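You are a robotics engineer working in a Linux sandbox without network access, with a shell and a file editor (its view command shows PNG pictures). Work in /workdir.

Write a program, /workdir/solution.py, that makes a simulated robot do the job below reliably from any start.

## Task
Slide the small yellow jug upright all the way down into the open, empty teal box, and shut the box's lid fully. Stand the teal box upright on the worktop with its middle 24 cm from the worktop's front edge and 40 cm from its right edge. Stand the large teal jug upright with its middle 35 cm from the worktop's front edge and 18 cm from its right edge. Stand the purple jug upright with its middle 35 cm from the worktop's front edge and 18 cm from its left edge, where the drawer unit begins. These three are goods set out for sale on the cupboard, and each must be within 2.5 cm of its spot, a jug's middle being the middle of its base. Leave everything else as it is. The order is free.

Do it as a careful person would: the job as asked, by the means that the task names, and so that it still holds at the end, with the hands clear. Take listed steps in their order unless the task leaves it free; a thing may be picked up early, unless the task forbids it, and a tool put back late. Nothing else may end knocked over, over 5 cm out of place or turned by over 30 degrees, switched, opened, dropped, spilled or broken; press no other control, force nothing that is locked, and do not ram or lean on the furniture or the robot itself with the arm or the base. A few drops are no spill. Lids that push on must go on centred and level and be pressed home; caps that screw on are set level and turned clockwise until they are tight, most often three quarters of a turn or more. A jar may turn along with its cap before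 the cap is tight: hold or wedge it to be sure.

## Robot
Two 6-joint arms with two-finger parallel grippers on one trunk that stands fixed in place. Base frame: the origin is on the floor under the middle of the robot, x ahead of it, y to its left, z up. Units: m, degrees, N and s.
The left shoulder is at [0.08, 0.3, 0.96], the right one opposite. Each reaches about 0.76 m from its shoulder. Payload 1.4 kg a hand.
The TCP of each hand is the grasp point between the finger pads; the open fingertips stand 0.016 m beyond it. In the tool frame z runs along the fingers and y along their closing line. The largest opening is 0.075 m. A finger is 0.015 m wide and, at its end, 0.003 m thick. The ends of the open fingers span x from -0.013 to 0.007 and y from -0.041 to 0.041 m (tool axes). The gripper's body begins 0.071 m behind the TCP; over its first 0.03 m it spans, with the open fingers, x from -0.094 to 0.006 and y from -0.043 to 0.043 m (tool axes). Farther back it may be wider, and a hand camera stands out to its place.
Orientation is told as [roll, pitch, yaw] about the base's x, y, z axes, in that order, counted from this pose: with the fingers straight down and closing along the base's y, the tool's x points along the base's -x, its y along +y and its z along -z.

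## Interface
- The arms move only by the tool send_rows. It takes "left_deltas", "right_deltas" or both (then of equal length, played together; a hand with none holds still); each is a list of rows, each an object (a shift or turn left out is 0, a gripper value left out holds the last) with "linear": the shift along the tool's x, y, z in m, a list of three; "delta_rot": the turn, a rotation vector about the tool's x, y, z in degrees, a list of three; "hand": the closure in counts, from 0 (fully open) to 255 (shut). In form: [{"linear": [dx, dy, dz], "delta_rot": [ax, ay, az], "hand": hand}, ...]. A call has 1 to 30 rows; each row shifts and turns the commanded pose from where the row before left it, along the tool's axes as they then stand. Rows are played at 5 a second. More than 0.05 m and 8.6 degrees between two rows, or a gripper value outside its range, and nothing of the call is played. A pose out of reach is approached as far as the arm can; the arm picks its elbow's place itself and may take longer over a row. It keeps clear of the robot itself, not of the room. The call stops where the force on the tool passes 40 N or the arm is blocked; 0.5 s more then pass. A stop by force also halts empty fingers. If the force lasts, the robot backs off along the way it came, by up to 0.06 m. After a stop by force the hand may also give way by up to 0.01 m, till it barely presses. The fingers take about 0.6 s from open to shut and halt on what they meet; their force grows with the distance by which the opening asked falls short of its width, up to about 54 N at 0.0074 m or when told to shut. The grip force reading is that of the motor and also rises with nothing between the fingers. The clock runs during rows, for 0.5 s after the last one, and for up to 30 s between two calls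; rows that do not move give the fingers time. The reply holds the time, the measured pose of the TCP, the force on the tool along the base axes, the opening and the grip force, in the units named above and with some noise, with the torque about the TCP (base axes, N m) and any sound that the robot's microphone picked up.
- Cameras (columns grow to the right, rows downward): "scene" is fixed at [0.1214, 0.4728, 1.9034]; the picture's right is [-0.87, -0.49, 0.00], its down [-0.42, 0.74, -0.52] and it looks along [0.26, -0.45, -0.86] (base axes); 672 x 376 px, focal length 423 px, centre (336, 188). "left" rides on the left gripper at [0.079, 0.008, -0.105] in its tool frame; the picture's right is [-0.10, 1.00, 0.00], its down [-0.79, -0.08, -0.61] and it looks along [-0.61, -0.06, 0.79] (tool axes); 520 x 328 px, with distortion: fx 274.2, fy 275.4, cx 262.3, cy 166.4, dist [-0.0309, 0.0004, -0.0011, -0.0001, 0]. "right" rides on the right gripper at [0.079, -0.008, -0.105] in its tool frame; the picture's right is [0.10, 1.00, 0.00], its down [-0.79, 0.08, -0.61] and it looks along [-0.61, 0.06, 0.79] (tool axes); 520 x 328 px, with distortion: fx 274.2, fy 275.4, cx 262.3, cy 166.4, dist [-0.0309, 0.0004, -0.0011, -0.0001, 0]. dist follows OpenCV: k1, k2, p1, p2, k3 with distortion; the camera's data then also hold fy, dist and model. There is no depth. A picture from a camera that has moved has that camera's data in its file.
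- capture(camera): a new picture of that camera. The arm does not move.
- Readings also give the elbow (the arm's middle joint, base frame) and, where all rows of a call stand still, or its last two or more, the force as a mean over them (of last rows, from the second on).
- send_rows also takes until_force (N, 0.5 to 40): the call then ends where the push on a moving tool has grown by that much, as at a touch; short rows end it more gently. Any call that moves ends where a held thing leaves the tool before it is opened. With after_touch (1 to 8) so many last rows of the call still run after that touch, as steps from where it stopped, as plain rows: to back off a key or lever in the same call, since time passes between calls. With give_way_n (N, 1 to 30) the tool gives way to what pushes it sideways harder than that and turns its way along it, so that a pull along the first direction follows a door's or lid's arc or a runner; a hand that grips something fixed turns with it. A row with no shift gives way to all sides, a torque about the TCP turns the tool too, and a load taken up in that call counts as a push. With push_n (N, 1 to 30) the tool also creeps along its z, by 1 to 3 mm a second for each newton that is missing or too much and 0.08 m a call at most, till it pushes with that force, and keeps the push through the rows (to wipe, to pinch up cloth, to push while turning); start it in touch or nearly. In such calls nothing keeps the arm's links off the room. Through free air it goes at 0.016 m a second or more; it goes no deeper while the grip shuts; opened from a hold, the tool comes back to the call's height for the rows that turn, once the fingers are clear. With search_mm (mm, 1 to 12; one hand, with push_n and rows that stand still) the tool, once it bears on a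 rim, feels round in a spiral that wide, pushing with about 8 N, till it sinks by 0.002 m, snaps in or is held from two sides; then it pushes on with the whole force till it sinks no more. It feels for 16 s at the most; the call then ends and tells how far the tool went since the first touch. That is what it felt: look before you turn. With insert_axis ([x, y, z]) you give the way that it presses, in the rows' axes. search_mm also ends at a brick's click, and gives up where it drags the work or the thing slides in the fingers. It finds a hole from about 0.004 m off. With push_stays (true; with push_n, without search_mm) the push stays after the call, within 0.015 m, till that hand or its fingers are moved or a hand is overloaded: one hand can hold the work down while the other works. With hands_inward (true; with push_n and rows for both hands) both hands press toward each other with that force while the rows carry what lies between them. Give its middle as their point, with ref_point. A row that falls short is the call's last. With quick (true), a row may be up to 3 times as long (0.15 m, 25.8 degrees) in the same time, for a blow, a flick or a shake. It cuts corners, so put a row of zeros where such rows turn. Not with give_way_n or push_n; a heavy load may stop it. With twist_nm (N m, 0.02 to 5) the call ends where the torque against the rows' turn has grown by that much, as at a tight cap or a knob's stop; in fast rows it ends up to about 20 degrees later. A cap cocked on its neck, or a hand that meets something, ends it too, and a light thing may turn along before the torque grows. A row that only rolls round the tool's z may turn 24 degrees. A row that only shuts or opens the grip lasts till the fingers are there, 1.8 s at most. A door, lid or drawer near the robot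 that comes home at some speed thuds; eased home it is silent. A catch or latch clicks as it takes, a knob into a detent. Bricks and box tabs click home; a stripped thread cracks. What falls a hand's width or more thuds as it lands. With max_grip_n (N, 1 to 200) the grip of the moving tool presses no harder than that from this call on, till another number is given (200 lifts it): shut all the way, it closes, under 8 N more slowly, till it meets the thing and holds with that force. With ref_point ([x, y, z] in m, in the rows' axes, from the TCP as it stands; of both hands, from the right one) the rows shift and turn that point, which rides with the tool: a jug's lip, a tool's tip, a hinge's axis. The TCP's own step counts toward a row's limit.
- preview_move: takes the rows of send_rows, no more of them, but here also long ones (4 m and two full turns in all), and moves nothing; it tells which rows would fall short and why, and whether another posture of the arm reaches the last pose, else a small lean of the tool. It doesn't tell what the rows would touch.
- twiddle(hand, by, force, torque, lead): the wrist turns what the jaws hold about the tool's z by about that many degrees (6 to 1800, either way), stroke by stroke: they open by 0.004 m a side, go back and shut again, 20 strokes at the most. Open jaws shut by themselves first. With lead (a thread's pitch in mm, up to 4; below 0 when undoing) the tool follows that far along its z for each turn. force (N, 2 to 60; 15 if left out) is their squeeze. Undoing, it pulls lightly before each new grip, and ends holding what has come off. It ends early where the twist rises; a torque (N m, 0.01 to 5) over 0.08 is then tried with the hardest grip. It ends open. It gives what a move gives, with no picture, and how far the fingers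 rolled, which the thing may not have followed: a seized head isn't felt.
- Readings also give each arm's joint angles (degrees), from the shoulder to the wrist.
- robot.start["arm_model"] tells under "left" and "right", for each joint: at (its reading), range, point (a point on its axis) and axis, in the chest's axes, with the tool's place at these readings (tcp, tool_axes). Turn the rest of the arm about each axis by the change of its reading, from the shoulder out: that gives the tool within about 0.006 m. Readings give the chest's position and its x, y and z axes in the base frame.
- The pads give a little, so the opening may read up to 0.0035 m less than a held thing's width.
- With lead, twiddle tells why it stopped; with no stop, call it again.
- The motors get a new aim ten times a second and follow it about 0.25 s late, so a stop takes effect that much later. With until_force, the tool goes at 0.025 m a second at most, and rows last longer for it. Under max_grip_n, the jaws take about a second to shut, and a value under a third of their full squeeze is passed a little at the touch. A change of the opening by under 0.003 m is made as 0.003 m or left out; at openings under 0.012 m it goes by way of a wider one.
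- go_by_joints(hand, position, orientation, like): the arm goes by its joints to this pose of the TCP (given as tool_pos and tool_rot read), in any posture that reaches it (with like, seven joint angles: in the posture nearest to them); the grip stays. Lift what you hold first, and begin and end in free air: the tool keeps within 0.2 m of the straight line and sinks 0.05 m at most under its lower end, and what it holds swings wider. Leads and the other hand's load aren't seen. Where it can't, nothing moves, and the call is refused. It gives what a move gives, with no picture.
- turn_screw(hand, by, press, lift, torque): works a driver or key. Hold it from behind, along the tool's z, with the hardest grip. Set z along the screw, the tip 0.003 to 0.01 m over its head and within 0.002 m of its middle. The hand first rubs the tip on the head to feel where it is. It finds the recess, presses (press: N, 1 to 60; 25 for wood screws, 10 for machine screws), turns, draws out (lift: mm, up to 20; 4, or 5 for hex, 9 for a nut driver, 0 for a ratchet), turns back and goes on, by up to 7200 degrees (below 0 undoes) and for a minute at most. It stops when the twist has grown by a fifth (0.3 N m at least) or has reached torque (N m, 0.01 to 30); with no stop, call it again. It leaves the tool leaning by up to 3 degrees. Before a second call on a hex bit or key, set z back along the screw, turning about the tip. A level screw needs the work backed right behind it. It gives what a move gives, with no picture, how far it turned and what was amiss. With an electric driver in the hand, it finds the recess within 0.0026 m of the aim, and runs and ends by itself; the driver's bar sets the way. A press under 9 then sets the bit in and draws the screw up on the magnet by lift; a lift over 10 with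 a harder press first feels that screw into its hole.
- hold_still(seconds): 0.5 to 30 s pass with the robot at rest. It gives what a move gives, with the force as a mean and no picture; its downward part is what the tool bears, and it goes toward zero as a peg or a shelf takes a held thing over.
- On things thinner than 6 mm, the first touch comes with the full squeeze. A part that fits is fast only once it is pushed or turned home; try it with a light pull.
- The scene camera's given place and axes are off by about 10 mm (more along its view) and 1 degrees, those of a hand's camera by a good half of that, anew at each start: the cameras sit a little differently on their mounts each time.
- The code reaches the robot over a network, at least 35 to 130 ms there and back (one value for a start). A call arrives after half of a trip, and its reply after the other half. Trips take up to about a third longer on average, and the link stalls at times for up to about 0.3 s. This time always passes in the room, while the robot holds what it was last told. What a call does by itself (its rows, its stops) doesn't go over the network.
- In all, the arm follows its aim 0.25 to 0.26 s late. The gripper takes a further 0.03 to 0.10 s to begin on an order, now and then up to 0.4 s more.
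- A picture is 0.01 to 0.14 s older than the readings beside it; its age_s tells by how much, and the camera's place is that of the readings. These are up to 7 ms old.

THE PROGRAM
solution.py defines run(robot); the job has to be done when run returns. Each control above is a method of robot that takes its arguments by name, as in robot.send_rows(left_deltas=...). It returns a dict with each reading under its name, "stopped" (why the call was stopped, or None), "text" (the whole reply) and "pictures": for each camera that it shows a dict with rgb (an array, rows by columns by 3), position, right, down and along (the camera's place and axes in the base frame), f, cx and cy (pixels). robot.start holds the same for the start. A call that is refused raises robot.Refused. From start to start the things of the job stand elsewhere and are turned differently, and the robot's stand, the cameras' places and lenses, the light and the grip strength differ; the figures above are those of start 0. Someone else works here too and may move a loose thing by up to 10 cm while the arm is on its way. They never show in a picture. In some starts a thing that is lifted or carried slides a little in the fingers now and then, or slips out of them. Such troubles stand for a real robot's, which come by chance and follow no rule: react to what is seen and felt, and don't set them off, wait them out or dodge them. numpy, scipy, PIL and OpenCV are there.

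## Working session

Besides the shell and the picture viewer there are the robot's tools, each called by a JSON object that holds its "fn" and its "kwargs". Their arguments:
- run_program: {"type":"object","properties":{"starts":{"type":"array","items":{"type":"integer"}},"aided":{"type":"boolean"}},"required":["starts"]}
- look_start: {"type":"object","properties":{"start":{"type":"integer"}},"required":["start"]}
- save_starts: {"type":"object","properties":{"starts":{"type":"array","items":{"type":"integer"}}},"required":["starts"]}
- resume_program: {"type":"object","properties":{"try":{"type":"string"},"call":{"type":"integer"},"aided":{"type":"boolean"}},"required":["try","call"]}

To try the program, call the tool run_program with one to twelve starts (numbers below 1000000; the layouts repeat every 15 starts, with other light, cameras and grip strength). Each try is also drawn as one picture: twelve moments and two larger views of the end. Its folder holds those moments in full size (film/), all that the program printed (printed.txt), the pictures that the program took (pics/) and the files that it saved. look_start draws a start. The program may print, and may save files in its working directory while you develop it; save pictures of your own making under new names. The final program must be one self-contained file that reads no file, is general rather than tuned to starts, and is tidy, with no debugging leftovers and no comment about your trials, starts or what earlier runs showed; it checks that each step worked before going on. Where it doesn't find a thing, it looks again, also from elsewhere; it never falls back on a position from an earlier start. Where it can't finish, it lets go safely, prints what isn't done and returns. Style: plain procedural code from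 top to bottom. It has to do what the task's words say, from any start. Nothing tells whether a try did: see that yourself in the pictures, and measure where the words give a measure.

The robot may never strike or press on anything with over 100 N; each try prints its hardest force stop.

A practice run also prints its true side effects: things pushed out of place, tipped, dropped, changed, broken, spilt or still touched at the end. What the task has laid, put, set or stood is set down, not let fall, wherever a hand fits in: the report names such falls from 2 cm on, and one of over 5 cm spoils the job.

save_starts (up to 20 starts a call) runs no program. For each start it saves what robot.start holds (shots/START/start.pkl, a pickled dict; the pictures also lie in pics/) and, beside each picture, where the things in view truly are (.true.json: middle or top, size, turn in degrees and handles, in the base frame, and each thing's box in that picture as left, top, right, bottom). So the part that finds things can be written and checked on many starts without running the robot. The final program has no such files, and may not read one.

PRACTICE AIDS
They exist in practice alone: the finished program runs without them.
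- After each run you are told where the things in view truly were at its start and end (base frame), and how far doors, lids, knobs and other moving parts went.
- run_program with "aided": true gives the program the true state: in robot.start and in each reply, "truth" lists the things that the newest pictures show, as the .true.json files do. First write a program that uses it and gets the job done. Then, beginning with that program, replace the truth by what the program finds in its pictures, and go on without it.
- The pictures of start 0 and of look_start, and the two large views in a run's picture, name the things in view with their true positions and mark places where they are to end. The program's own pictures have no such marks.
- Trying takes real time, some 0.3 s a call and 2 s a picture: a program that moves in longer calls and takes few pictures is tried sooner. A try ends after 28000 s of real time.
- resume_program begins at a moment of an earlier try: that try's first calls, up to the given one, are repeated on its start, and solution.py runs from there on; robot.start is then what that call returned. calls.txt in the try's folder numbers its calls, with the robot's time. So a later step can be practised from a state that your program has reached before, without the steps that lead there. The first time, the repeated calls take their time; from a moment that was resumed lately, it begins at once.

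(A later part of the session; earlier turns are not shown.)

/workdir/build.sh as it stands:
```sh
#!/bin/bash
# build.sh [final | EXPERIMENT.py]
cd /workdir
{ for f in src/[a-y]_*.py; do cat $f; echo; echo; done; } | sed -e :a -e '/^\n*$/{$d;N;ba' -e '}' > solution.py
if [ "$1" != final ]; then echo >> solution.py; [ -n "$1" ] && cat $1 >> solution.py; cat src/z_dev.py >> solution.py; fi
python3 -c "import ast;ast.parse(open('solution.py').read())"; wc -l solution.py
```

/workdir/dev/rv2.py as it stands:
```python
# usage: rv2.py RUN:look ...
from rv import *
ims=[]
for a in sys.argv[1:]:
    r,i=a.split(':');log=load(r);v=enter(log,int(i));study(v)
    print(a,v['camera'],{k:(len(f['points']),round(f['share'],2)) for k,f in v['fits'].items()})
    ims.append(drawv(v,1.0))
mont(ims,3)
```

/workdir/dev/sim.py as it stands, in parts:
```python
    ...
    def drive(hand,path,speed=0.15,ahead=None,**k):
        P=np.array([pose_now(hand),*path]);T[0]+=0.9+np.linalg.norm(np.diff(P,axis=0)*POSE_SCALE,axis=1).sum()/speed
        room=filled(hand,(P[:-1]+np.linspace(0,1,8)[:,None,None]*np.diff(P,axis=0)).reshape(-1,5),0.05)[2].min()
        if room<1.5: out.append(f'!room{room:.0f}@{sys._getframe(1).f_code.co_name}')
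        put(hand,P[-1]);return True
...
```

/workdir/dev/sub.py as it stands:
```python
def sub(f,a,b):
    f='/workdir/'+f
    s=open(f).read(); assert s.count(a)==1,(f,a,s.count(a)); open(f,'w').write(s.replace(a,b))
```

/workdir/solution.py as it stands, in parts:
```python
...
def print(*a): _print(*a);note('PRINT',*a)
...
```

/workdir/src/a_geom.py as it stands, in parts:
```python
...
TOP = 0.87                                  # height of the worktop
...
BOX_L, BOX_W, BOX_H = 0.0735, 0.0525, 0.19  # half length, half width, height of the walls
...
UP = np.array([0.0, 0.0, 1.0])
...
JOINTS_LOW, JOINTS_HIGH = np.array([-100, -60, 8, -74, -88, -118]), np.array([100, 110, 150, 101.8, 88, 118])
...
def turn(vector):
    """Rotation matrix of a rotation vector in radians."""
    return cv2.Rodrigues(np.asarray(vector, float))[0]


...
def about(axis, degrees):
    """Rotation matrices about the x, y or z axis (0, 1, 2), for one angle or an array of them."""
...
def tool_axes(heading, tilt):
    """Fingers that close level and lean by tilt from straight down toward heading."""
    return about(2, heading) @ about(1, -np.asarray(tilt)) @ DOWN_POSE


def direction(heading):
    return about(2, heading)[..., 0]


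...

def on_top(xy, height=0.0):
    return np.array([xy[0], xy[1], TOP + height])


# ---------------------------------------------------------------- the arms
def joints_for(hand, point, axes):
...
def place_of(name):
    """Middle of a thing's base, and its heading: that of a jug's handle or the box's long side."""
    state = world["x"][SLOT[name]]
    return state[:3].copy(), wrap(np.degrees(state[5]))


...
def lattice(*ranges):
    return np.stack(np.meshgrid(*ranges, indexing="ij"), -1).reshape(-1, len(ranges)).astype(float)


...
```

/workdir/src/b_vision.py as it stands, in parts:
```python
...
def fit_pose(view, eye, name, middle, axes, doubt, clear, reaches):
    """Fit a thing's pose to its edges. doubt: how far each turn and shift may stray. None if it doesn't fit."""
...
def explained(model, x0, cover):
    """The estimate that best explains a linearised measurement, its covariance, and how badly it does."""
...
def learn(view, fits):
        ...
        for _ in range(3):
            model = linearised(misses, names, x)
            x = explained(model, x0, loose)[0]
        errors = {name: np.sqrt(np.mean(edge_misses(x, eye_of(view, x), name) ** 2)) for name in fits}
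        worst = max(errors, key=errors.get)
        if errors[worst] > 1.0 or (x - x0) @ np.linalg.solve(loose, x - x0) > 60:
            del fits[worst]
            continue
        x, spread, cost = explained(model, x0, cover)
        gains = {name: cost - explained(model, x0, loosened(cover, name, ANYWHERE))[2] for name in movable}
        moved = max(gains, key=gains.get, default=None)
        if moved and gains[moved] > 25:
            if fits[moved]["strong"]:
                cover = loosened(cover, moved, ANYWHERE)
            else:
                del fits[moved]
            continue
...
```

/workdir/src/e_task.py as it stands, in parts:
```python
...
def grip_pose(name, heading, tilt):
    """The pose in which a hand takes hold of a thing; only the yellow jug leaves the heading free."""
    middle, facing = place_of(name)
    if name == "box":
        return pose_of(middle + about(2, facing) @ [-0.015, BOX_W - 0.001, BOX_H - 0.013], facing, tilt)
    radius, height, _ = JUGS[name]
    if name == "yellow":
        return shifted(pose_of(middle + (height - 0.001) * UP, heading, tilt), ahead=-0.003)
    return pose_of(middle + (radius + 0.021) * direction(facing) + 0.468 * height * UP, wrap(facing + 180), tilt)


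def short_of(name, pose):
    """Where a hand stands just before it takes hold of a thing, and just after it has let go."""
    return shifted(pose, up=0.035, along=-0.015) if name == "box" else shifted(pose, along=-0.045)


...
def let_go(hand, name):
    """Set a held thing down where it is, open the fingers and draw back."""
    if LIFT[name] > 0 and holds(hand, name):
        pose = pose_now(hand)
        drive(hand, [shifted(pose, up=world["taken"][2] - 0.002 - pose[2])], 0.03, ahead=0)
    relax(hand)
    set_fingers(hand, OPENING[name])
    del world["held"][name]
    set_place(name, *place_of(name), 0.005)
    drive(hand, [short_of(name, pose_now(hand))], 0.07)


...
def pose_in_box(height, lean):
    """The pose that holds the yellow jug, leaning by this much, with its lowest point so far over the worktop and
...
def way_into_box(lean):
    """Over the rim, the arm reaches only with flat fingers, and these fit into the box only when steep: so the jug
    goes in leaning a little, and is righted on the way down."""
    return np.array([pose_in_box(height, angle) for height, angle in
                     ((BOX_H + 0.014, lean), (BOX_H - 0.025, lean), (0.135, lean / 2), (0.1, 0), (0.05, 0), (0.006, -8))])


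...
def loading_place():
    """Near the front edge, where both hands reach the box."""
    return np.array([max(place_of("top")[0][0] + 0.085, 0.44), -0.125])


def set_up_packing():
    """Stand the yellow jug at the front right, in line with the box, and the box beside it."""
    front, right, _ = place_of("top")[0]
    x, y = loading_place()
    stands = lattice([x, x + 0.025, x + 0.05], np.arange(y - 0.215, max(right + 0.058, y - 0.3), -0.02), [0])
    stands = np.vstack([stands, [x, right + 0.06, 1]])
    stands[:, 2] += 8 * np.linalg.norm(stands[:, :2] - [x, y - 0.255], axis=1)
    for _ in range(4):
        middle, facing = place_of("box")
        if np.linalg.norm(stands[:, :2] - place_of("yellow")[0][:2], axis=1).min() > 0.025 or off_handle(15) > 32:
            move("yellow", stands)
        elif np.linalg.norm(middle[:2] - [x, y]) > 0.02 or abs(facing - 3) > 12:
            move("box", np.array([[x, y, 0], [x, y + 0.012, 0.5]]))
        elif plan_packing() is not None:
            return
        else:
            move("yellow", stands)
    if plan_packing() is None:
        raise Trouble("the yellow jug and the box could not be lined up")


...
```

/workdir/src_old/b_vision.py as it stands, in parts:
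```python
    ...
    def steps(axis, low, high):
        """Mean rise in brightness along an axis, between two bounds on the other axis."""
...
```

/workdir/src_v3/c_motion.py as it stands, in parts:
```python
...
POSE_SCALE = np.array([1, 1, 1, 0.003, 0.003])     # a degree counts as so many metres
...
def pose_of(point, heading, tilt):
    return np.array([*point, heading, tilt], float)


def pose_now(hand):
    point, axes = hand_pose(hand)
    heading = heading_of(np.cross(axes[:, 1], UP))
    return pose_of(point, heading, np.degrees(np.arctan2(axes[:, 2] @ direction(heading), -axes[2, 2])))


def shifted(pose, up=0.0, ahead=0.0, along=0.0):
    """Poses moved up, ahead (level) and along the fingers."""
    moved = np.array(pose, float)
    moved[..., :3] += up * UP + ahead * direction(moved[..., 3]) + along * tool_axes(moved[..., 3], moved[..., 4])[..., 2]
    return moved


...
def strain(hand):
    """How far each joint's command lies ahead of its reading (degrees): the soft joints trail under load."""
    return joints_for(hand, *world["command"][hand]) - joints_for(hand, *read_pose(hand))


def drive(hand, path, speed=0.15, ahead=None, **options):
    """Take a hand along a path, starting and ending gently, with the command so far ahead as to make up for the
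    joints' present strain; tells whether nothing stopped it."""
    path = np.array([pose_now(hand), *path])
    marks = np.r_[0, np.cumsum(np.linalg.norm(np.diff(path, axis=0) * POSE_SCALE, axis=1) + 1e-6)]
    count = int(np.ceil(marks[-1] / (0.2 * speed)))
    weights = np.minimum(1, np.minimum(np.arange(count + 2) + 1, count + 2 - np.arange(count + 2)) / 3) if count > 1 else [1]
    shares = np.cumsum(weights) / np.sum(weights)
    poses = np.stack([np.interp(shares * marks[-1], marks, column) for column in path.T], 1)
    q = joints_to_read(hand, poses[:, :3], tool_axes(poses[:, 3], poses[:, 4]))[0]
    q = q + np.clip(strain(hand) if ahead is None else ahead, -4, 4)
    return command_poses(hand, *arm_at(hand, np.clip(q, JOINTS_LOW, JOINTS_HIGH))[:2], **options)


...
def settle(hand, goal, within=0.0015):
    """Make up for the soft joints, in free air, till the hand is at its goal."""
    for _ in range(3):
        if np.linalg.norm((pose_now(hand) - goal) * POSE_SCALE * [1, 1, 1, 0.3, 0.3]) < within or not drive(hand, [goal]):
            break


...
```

```bash
cd /workdir; cp -r src src_v4; cat > /tmp/p.py <<'E'
import sys;sys.path.insert(0,'/workdir/dev')
from sub import sub
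sub('c_motion.py','''    q = q + np.clip(strain(hand) if ahead is None else ahead, -4, 4)
''','''    q += np.maximum(JOINTS_LOW[2] - q[:, 2:3], 0) * [0, -0.5, 1, -0.5, 0, 0]    # at full stretch, the hand keeps its tilt
    q += np.clip(strain(hand) if ahead is None else ahead, -4, 4)
''')
sub('e_task.py','BOX_H - 0.013]','BOX_H - 0.011]')
sub('e_task.py','shifted(pose, up=0.035, along=-0.015) if name == "box"','shifted(pose, up=0.032, along=-0.035) if name == "box"')
sub('e_task.py','''    drive(hand, [short_of(name, pose_now(hand))], 0.07)
''','''    clear = short_of(name, pose_now(hand))
    drive(hand, [clear], 0.07)
    settle(hand, clear, 0.012)
''')
E
cat dev/sub.py; python /tmp/p.py && ./build.sh && cd dev && export OMP_NUM_THREADS=1 && (python sim.py 0 1 2 3 4 5 6 7 > /tmp/s1.txt & python sim.py 8 9 10 11 12 13 14 > /tmp/s2.txt; wait; cat /tmp/s1.txt /tmp/s2.txt | cut -c1-520)
```

```text
def sub(f,a,b):
    f='/workdir/'+f
    s=open(f).read(); assert s.count(a)==1,(f,a,s.count(a)); open(f,'w').write(s.replace(a,b))Traceback (most recent call last):
  File "/tmp/p.py", line 3, in <module>
    sub('c_motion.py','''    q = q + np.clip(strain(hand) if ahead is None else ahead, -4, 4)
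    ~~~^^^^^^^^^^^^^^^^^^^^^^^^^^^^^^^^^^^^^^^^^^^^^^^^^^^^^^^^^^^^^^^^^^^^^^^^^^^^^^^^^^^^^^
    ''','''    q += np.maximum(JOINTS_LOW[2] - q[:, 2:3], 0) * [0, -0.5, 1, -0.5, 0, 0]    # at full stretch, the hand keeps its tilt
    ^^^^^^^^^^^^^^^^^^^^^^^^^^^^^^^^^^^^^^^^^^^^^^^^^^^^^^^^^^^^^^^^^^^^^^^^^^^^^^^^^^^^^^^^^^^^^^^^^^^^^^^^^^^^^^^^^^^^^^^^^^^^^^^^^
        q += np.clip(strain(hand) if ahead is None else ahead, -4, 4)
        ^^^^^^^^^^^^^^^^^^^^^^^^^^^^^^^^^^^^^^^^^^^^^^^^^^^^^^^^^^^^^
    ''')
    ^^^^
  File "/workdir/dev/sub.py", line 3, in sub
    s=open(f).read(); assert s.count(a)==1,(f,a,s.count(a)); open(f,'w').write(s.replace(a,b))
      ~~~~^^^
FileNotFoundError: [Errno 2] No such file or directory: '/workdir/c_motion.py'
```

```bash
cd /workdir; sed -i "s#sub('\([ce]_\)#sub('src/\1#" /tmp/p.py; python /tmp/p.py && ./build.sh && cd dev && export OMP_NUM_THREADS=1 && (python sim.py 0 1 2 3 4 5 6 7 > /tmp/s1.txt & python sim.py 8 9 10 11 12 13 14 > /tmp/s2.txt; wait; cat /tmp/s1.txt /tmp/s2.txt | cut -c1-520)
```

```text
1706 solution.py
== 0 None cpu 7s robot 135s  | r:teal h0 t62 ->(0.665,-0.270,-180) hand h0  | r:yellow h10 t55 ->(0.440,-0.380,-169) hand h50  | l:box h-0 t58 ->(0.440,-0.125,5) hand h5  | r:yellow h10 t50 (route 6 g18)  | l:purple h0 t62 ->(0.665,0.170,-180) hand h-0  | r:box h5 t58 ->(0.555,-0.050,5) hand h5  | lid right h15.0 t70.0 c0.8  | Done.
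== 1 None cpu 7s robot 142s  | r:teal h0 t62 ->(0.715,-0.220,-180) hand h-0  | r:yellow h20 t63 ->(0.475,-0.340,7) hand h60  | l:box h-0 t58 ->(0.450,-0.125,5) hand h5  | r:yellow h5 t50 (route 6 g18)  | l:purple h0 t62 ->(0.715,0.220,-180) hand h0  | l:box h5 t58 ->(0.605,-0.000,5) hand h5  | lid right h15.0 t70.0 c0.8  | Done.
== 2 None cpu 7s robot 138s  | r:teal h0 t62 ->(0.715,-0.270,-170) hand h10  | r:yellow h0 t45 ->(0.450,-0.380,10) hand h-50  | l:box h-0 t58 ->(0.450,-0.125,5) hand h5  | r:yellow h10 t50 (route 6 g18)  | l:purple h-0 t62 ->(0.715,0.170,-180) hand h-0  | r:box h5 t58 ->(0.605,-0.050,5) hand h5  | lid right h15.0 t70.0 c0.8  | Done.
== 3 None cpu 6s robot 140s  | r:teal h-0 t62 ->(0.715,-0.270,-180) hand h0  | r:yellow h60 t45 ->(0.450,-0.380,7) hand h-40  | l:box h0 t58 ->(0.450,-0.125,5) hand h5  | r:yellow h5 t50 (route 6 g18)  | l:purple h0 t62 ->(0.715,0.170,-180) hand h-0  | r:box h5 t58 ->(0.605,-0.050,5) hand h5  | lid right h15.0 t70.0 c0.8  | Done.
== 4 None cpu 7s robot 136s  | r:teal h-0 t62 ->(0.715,-0.320,-165) hand h15  | r:yellow h-0 t45 ->(0.450,-0.380,12) hand h10  | l:box h-0 t58 ->(0.450,-0.125,5) hand h5  | r:yellow h10 t50 (route 5 g18)  | l:purple h0 t62 ->(0.715,0.120,-180) hand h0  | r:box h5 t58 ->(0.605,-0.100,5) hand h5  | lid right h15.0 t70.0 c0.8  | Done.
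== 5 None cpu 54s robot 148s (route 3 g26)  | r:teal h0 t62 ->(0.665,-0.320,-155) hand h25  | r:yellow h-40 t45 ->(0.440,-0.380,12) hand h-0 (route 3 g14) (route 3 g23) (route 3 g22) (route 4 g28) (route 4 g36) (route 4 g30) (route 5 g27) (route 5 g30) (noroute 6s) (route 6 g9) (noroute 6s) (noroute 7s) (route 3 g27) (route 5 g30)  | l:purple h0 t62 ->(0.380,0.122,-180) hand h-0 (route 3 g22)  | l:box h-0 t58 ->(0.440,-0.125,5) hand h5  | r:yellow h10 t50 (route 5 g18)  | l:purple h0 t62 ->(0.665,0.120,-180) hand h
== 6 None cpu 7s robot 139s  | r:teal h-0 t62 ->(0.765,-0.320,-180) hand h-0  | r:yellow h20 t45 ->(0.500,-0.380,6) hand h-20  | l:box h0 t58 ->(0.500,-0.125,0) hand h-0  | r:yellow h5 t54 (route 6 g18)  | l:purple h-0 t62 ->(0.765,0.120,-180) hand h-0  | r:box h0 t58 ->(0.655,-0.100,10) hand h10  | lid right h15.0 t70.0 c0.8  | Done.
== 7 None cpu 7s robot 135s  | r:teal h-0 t62 ->(0.715,-0.270,-170) hand h10  | r:yellow h10 t45 ->(0.450,-0.380,7) hand h20  | l:box h0 t58 ->(0.450,-0.125,5) hand h5  | r:yellow h5 t50 (route 6 g18)  | l:purple h-0 t62 ->(0.715,0.170,-180) hand h0  | r:box h5 t58 ->(0.605,-0.050,5) hand h5  | lid right h15.0 t70.0 c0.8  | Done.
== 8 None cpu 7s robot 138s  | r:teal h-0 t62 ->(0.715,-0.220,-165) hand h15  | r:yellow h10 t45 ->(0.450,-0.340,9) hand h50  | l:box h0 t58 ->(0.450,-0.125,5) hand h5  | r:yellow h10 t50 (route 5 g18)  | l:purple h-0 t62 ->(0.715,0.220,-180) hand h-0  | l:box h5 t58 ->(0.605,0.000,5) hand h5  | lid right h15.0 t70.0 c0.8  | Done.
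== 9 None cpu 7s robot 136s  | r:teal h-0 t62 ->(0.715,-0.320,-170) hand h10  | r:yellow h-0 t45 ->(0.450,-0.380,9) hand h-50  | l:box h-0 t58 ->(0.450,-0.125,5) hand h5  | r:yellow h10 t50 (route 5 g18)  | l:purple h-0 t62 ->(0.715,0.120,-180) hand h-0  | r:box h5 t58 ->(0.605,-0.100,5) hand h5  | lid right h15.0 t70.0 c0.8  | Done.
== 10 None cpu 7s robot 140s (route 3 g23)  | r:teal h-0 t62 ->(0.715,-0.220,-135) hand h45  | r:yellow h40 t45 ->(0.450,-0.340,-166) hand h-40  | l:box h-0 t58 ->(0.450,-0.125,5) hand h5  | r:yellow h15 t50 (route 5 g18)  | l:purple h0 t62 ->(0.715,0.220,-180) hand h-0  | l:box h5 t58 ->(0.605,-0.000,5) hand h5  | lid right h15.0 t70.0 c0.8  | Done.
== 11 None cpu 8s robot 137s  | r:teal h0 t62 ->(0.715,-0.320,-180) hand h-0  | r:yellow h-0 t45 ->(0.450,-0.380,-166) hand h-40  | l:box h0 t58 ->(0.450,-0.125,5) hand h5  | r:yellow h15 t50 (route 5 g18)  | l:purple h0 t62 ->(0.715,0.120,-180) hand h0  | r:box h5 t58 ->(0.605,-0.100,5) hand h5  | lid right h15.0 t70.0 c0.8  | Done.
== 12 None cpu 7s robot 138s (route 3 g40)  | r:teal h-0 t62 ->(0.715,-0.370,-140) hand h40  | r:yellow h-40 t45 ->(0.450,-0.380,14) hand h40  | l:box h0 t65 ->(0.450,-0.125,5) hand h5  | r:yellow h15 t50 (route 5 g18)  | l:purple h-0 t62 ->(0.715,0.070,-180) hand h-0  | r:box h5 t58 ->(0.605,-0.150,5) hand h5  | lid right h15.0 t70.0 c0.8  | Done.
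== 13 None cpu 7s robot 141s  | r:teal h0 t62 ->(0.765,-0.270,-170) hand h10  | r:yellow h20 t45 ->(0.500,-0.380,-168) hand h-40  | l:box h0 t58 ->(0.500,-0.125,0) hand h-0  | r:yellow h10 t54 (route 6 g18)  | l:purple h0 t62 ->(0.765,0.170,-180) hand h-0  | r:box h-0 t65 ->(0.655,-0.050,5) hand h5  | lid right h15.0 t70.0 c0.8  | Done.
== 14 None cpu 7s robot 140s  | r:teal h-0 t62 ->(0.765,-0.270,-180) hand h-0  | r:yellow h70 t55 ->(0.500,-0.380,-167) hand h0  | l:box h0 t58 ->(0.500,-0.125,0) hand h0  | r:yellow h15 t54 (route 6 g18)  | l:purple h0 t62 ->(0.765,0.170,-180) hand h-0  | r:box h-0 t65 ->(0.655,-0.050,5) hand h5  | lid right h15.0 t70.0 c0.8  | Done.
```

```bash
cd /workdir; awk 'length>120{print FILENAME":"FNR": "length": "$0}' src/[a-e]_*.py; cat > dev/unused.py <<'E'
import ast,re,collections
s=open('/workdir/solution.py').read().split('# ---- DEV ONLY')[0];t=ast.parse(s)
loads=collections.Counter(n.id for n in ast.walk(t) if isinstance(n,ast.Name) and isinstance(n.ctx,ast.Load))
for n in t.body:
    names=[n.name] if isinstance(n,(ast.FunctionDef,ast.ClassDef)) else [x.id for x in ast.walk(n) if isinstance(x,ast.Name) and isinstance(x.ctx,ast.Store)] if isinstance(n,ast.Assign) else []
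    for k in names:
        if not loads[k] and k!='run': print('unused global',k)
for f in ast.walk(t):
    if isinstance(f,ast.FunctionDef):
        L={n.id for n in ast.walk(f) if isinstance(n,ast.Name) and isinstance(n.ctx,ast.Load)}
        S={n.id for n in ast.walk(f) if isinstance(n,ast.Name) and isinstance(n.ctx,ast.Store)}|{a.arg for a in f.args.args}
        if S-L-{'_'}: print(f.name,S-L-{'_'})
import builtins
defined=set(dir(builtins))|{n.id for n in ast.walk(t) if isinstance(n,ast.Name) and isinstance(n.ctx,ast.Store)}|{n.name for n in ast.walk(t) if isinstance(n,(ast.FunctionDef,ast.ClassDef,ast.ExceptHandler))}|{n.arg for n in ast.walk(t) if isinstance(n,ast.arg)}|{'np','cv2'}
print('undefined',set(loads)-defined)
E
python dev/unused.py; sed -n 205,233p src/b_vision.py
```

```text
src/b_vision.py:216: 126:     probes = pixels[:, None] + steps[:, None] * normals[:, None] + np.linspace(-1, 1, 7)[:, None, None, None] * along[:, None]
src/b_vision.py:231: 124:     offset = steps[6:-6][best] + 0.5 * np.clip(0.5 * (before - after) / np.minimum(before - 2 * peak + after, -1e-6), -1, 1)
src/b_vision.py:292: 121:         middles = middle + lattice(span, span, np.linspace(-1.2, 1.2, 5) * shaky * away if shaky * away > 0.012 else [0])
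src/b_vision.py:301: 121:     fits = [fit_pose(view, eye, name, *guess, doubt, clear, (first, int(0.6 * first) + 1, 4, 3, 3)) for guess in guesses]
src/b_vision.py:420: 123:     labels = cv2.connectedComponents(cv2.morphologyEx((light < 0.58).astype(np.uint8), cv2.MORPH_OPEN, np.ones((3, 3))))[1]
src/c_motion.py:20: 122:     moved[..., :3] += up * UP + ahead * direction(moved[..., 3]) + along * tool_axes(moved[..., 3], moved[..., 4])[..., 2]
src/c_motion.py:188: 123:         point, axes = point + axes @ row.get("linear", [0, 0, 0]), axes @ turn(np.radians(row.get("delta_rot", [0, 0, 0])))
src/c_motion.py:217: 125:     weights = np.minimum(1, np.minimum(np.arange(count + 2) + 1, count + 2 - np.arange(count + 2)) / 3) if count > 1 else [1]
src/c_motion.py:221: 122:     q += np.maximum(JOINTS_LOW[2] - q[:, 2:3], 0) * [0, -0.5, 1, -0.5, 0, 0]    # at full stretch, the hand keeps its tilt
src/c_motion.py:234: 122:         if np.linalg.norm((pose_now(hand) - goal) * POSE_SCALE * [1, 1, 1, 0.3, 0.3]) < within or not drive(hand, [goal]):
src/e_task.py:100: 122:     """The box is to stand lengthwise, the large jugs with their handles in front, the yellow one in line with the box."""
src/e_task.py:247: 122:                      ((BOX_H + 0.014, lean), (BOX_H - 0.025, lean), (0.135, lean / 2), (0.1, 0), (0.05, 0), (0.006, -8))])
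src/e_task.py:321: 121:         steep, flat = (pose_of(middle + about(2, facing) @ [-0.04, 0, BOX_H + 0.055], facing, tilt) for tilt in (36, 44))
unused global on_top
learn {'spread'}
set_up_packing {'front'}
undefined set()


def find_edges(view, eye, edges, middle, axes, reach, clear):
    """For each point of an outline: the edge nearby in the picture, its normal, if it is found, if it is in sight."""
    points, tangents, outward, materials = edges
    points = points @ axes.T + middle
    pixels = project(view, eye, points)
    along = project(view, eye, points + 1e-3 * tangents @ axes.T) - pixels
    normals = along[:, ::-1] * [1, -1] / (np.linalg.norm(along, axis=1, keepdims=True) + 1e-9)
    normals *= np.sign(np.sum(normals * (project(view, eye, points + 1e-3 * outward @ axes.T) - pixels), 1))[:, None]
    steps = np.arange(-reach - 3, reach + 3.1, 0.5)
    probes = pixels[:, None] + steps[:, None] * normals[:, None] + np.linspace(-1, 1, 7)[:, None, None, None] * along[:, None]
    colours = sample(view["image"], probes).mean(0)
    change = np.linalg.norm(colours[:, 7:-5] - colours[:, 5:-7], axis=2)
    inside = np.zeros(colours.shape[:2])
    for material in set(materials) - {"any"}:
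        inside[materials == material] = sample(view["maps"][material], probes[:, materials == material]).mean(0)
    free = sample(clear, probes).min(0) * ((points - eye[0]) @ eye[1][:, 2] > 0.03)[:, None]
    hidden = sample(view["maps"]["black"], probes[3])[:, 12:] * (materials != "top")[:, None]
    fits = np.clip(inside[:, 2:-10] - inside[:, 11:-1] + 0.5 * (materials == "any")[:, None], 0, 1) * (1 - hidden)
    score = change * fits * free[:, 3:-9] * free[:, 9:-3] * np.exp(-0.5 * (steps[6:-6] / reach) ** 2)
    rows, best = np.arange(len(points)), np.clip(score.argmax(1), 1, score.shape[1] - 2)
    for _ in range(2):
        best += (change[rows, best + 1] > change[rows, best]) * 1 - (change[rows, best - 1] > change[rows, best])
        best = np.clip(best, 1, score.shape[1] - 2)
    before, peak, after = (change[rows, best + k] for k in (-1, 0, 1))
    offset = steps[6:-6][best] + 0.5 * np.clip(0.5 * (before - after) / np.minimum(before - 2 * peak + after, -1e-6), -1, 1)
    return pixels + offset[:, None] * normals, normals, score.max(1) > 0.035, free[:, len(steps) // 2] > 0.5
```

```bash
cd /workdir; cat > /tmp/p.py <<'E'
import sys;sys.path.insert(0,'/workdir/dev')
from sub import sub
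A,B,C,E_='src/a_geom.py','src/b_vision.py','src/c_motion.py','src/e_task.py'
sub(A,'''def on_top(xy, height=0.0):
    return np.array([xy[0], xy[1], TOP + height])


''','')
sub(B,'''    probes = pixels[:, None] + steps[:, None] * normals[:, None] + np.linspace(-1, 1, 7)[:, None, None, None] * along[:, None]
''','''    probes = pixels[:, None] + steps[:, None] * normals[:, None]
    probes = probes + np.linspace(-1, 1, 7)[:, None, None, None] * along[:, None]
''')
sub(B,'''    offset = steps[6:-6][best] + 0.5 * np.clip(0.5 * (before - after) / np.minimum(before - 2 * peak + after, -1e-6), -1, 1)
''','''    curve = np.minimum(before - 2 * peak + after, -1e-6)
    offset = steps[6:-6][best] + 0.5 * np.clip(0.5 * (before - after) / curve, -1, 1)
''')
sub(B,'''        middles = middle + lattice(span, span, np.linspace(-1.2, 1.2, 5) * shaky * away if shaky * away > 0.012 else [0])
''','''        heights = np.linspace(-1.2, 1.2, 5) * shaky * away if shaky * away > 0.012 else [0]
        middles = middle + lattice(span, span, heights)
''')
sub(B,'''    fits = [fit_pose(view, eye, name, *guess, doubt, clear, (first, int(0.6 * first) + 1, 4, 3, 3)) for guess in guesses]
''','''    reaches = first, int(0.6 * first) + 1, 4, 3, 3
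    fits = [fit_pose(view, eye, name, *guess, doubt, clear, reaches) for guess in guesses]
''')
sub(B,'''    labels = cv2.connectedComponents(cv2.morphologyEx((light < 0.58).astype(np.uint8), cv2.MORPH_OPEN, np.ones((3, 3))))[1]
''','''    dark = cv2.morphologyEx((light < 0.58).astype(np.uint8), cv2.MORPH_OPEN, np.ones((3, 3)))
    labels = cv2.connectedComponents(dark)[1]
''')
sub(B,'''        x, spread, cost = explained(model, x0, cover)''','''        x, _, cost = explained(model, x0, cover)''')
sub(C,'''    moved[..., :3] += up * UP + ahead * direction(moved[..., 3]) + along * tool_axes(moved[..., 3], moved[..., 4])[..., 2]
''','''    heading, tilt = moved[..., 3], moved[..., 4]
    moved[..., :3] += up * UP + ahead * direction(heading) + along * tool_axes(heading, tilt)[..., 2]
''')
sub(C,'''        point, axes = point + axes @ row.get("linear", [0, 0, 0]), axes @ turn(np.radians(row.get("delta_rot", [0, 0, 0])))
''','''        point = point + axes @ row.get("linear", [0, 0, 0])
        axes = axes @ turn(np.radians(row.get("delta_rot", [0, 0, 0])))
''')
sub(C,'''    weights = np.minimum(1, np.minimum(np.arange(count + 2) + 1, count + 2 - np.arange(count + 2)) / 3) if count > 1 else [1]
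''','''    rising = np.minimum(1, np.arange(1, count + 3) / 3)
    weights = np.minimum(rising, rising[::-1]) if count > 1 else [1]
''')
sub(C,'''* [0, -0.5, 1, -0.5, 0, 0]    # at full stretch, the hand keeps its tilt''','''* [0, -0.5, 1, -0.5, 0, 0]    # at full stretch the tilt is kept''')
sub(C,'''        if np.linalg.norm((pose_now(hand) - goal) * POSE_SCALE * [1, 1, 1, 0.3, 0.3]) < within or not drive(hand, [goal]):
''','''        miss = np.linalg.norm((pose_now(hand) - goal) * POSE_SCALE * [1, 1, 1, 0.3, 0.3])
        if miss < within or not drive(hand, [goal]):
''')
sub(E_,'''"""The box is to stand lengthwise, the large jugs with their handles in front, the yellow one in line with the box."""''','''"""The box is to stand lengthwise, the large jugs with their handles in front, the yellow one like the box."""''')
sub(E_,'''    return np.array([pose_in_box(height, angle) for height, angle in
                     ((BOX_H + 0.014, lean), (BOX_H - 0.025, lean), (0.135, lean / 2), (0.1, 0), (0.05, 0), (0.006, -8))])
''','''    stages = (BOX_H + 0.014, lean), (BOX_H - 0.025, lean), (0.135, lean / 2), (0.1, 0), (0.05, 0), (0.006, -8)
    return np.array([pose_in_box(*stage) for stage in stages])
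''')
sub(E_,'''        steep, flat = (pose_of(middle + about(2, facing) @ [-0.04, 0, BOX_H + 0.055], facing, tilt) for tilt in (36, 44))
''','''        above = middle + about(2, facing) @ [-0.04, 0, BOX_H + 0.055]
        steep, flat = pose_of(above, facing, 36), pose_of(above, facing, 44)
''')
sub(E_,'''    front, right, _ = place_of("top")[0]
    x, y = loading_place()
''','''    right, (x, y) = place_of("top")[0][1], loading_place()
''')
E
grep -rn "on_top" dev/*.py src/z_dev.py | head -3; python /tmp/p.py && ./build.sh && python dev/unused.py; awk 'length>120{print FILENAME":"FNR": "length}' src/[a-e]_*.py; python - <<'E'
import numpy as np
for count in (2,3,5,9):
    a=np.minimum(1, np.minimum(np.arange(count + 2) + 1, count + 2 - np.arange(count + 2)) / 3);r=np.minimum(1, np.arange(1, count + 3) / 3);print(np.allclose(a,np.minimum(r,r[::-1])))
E
cd dev; OMP_NUM_THREADS=1 python sim.py 13 | cut -c1-400; OMP_NUM_THREADS=1 python rv2.py 025_start262:18 025_start252:19
```

```text
1711 solution.py
undefined set()
True
True
True
True
== 13 None cpu 7s robot 141s  | r:teal h0 t62 ->(0.765,-0.270,-170) hand h10  | r:yellow h20 t45 ->(0.500,-0.380,-168) hand h-40  | l:box h0 t58 ->(0.500,-0.125,0) hand h-0  | r:yellow h10 t54 (route 6 g18)  | l:purple h0 t62 ->(0.765,0.170,-180) hand h-0  | r:box h-0 t65 ->(0.655,-0.050,5) hand h5  | lid right h15.0 t70.0 c0.8  | Done.
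025_start262:18 left {'box': (37, np.float64(1.0))}
025_start252:19 scene {'teal': (80, np.float64(0.85)), 'yellow': (64, np.float64(0.7)), 'box': (91, np.float64(0.9)), 'top': (89, np.float64(0.95))}
```

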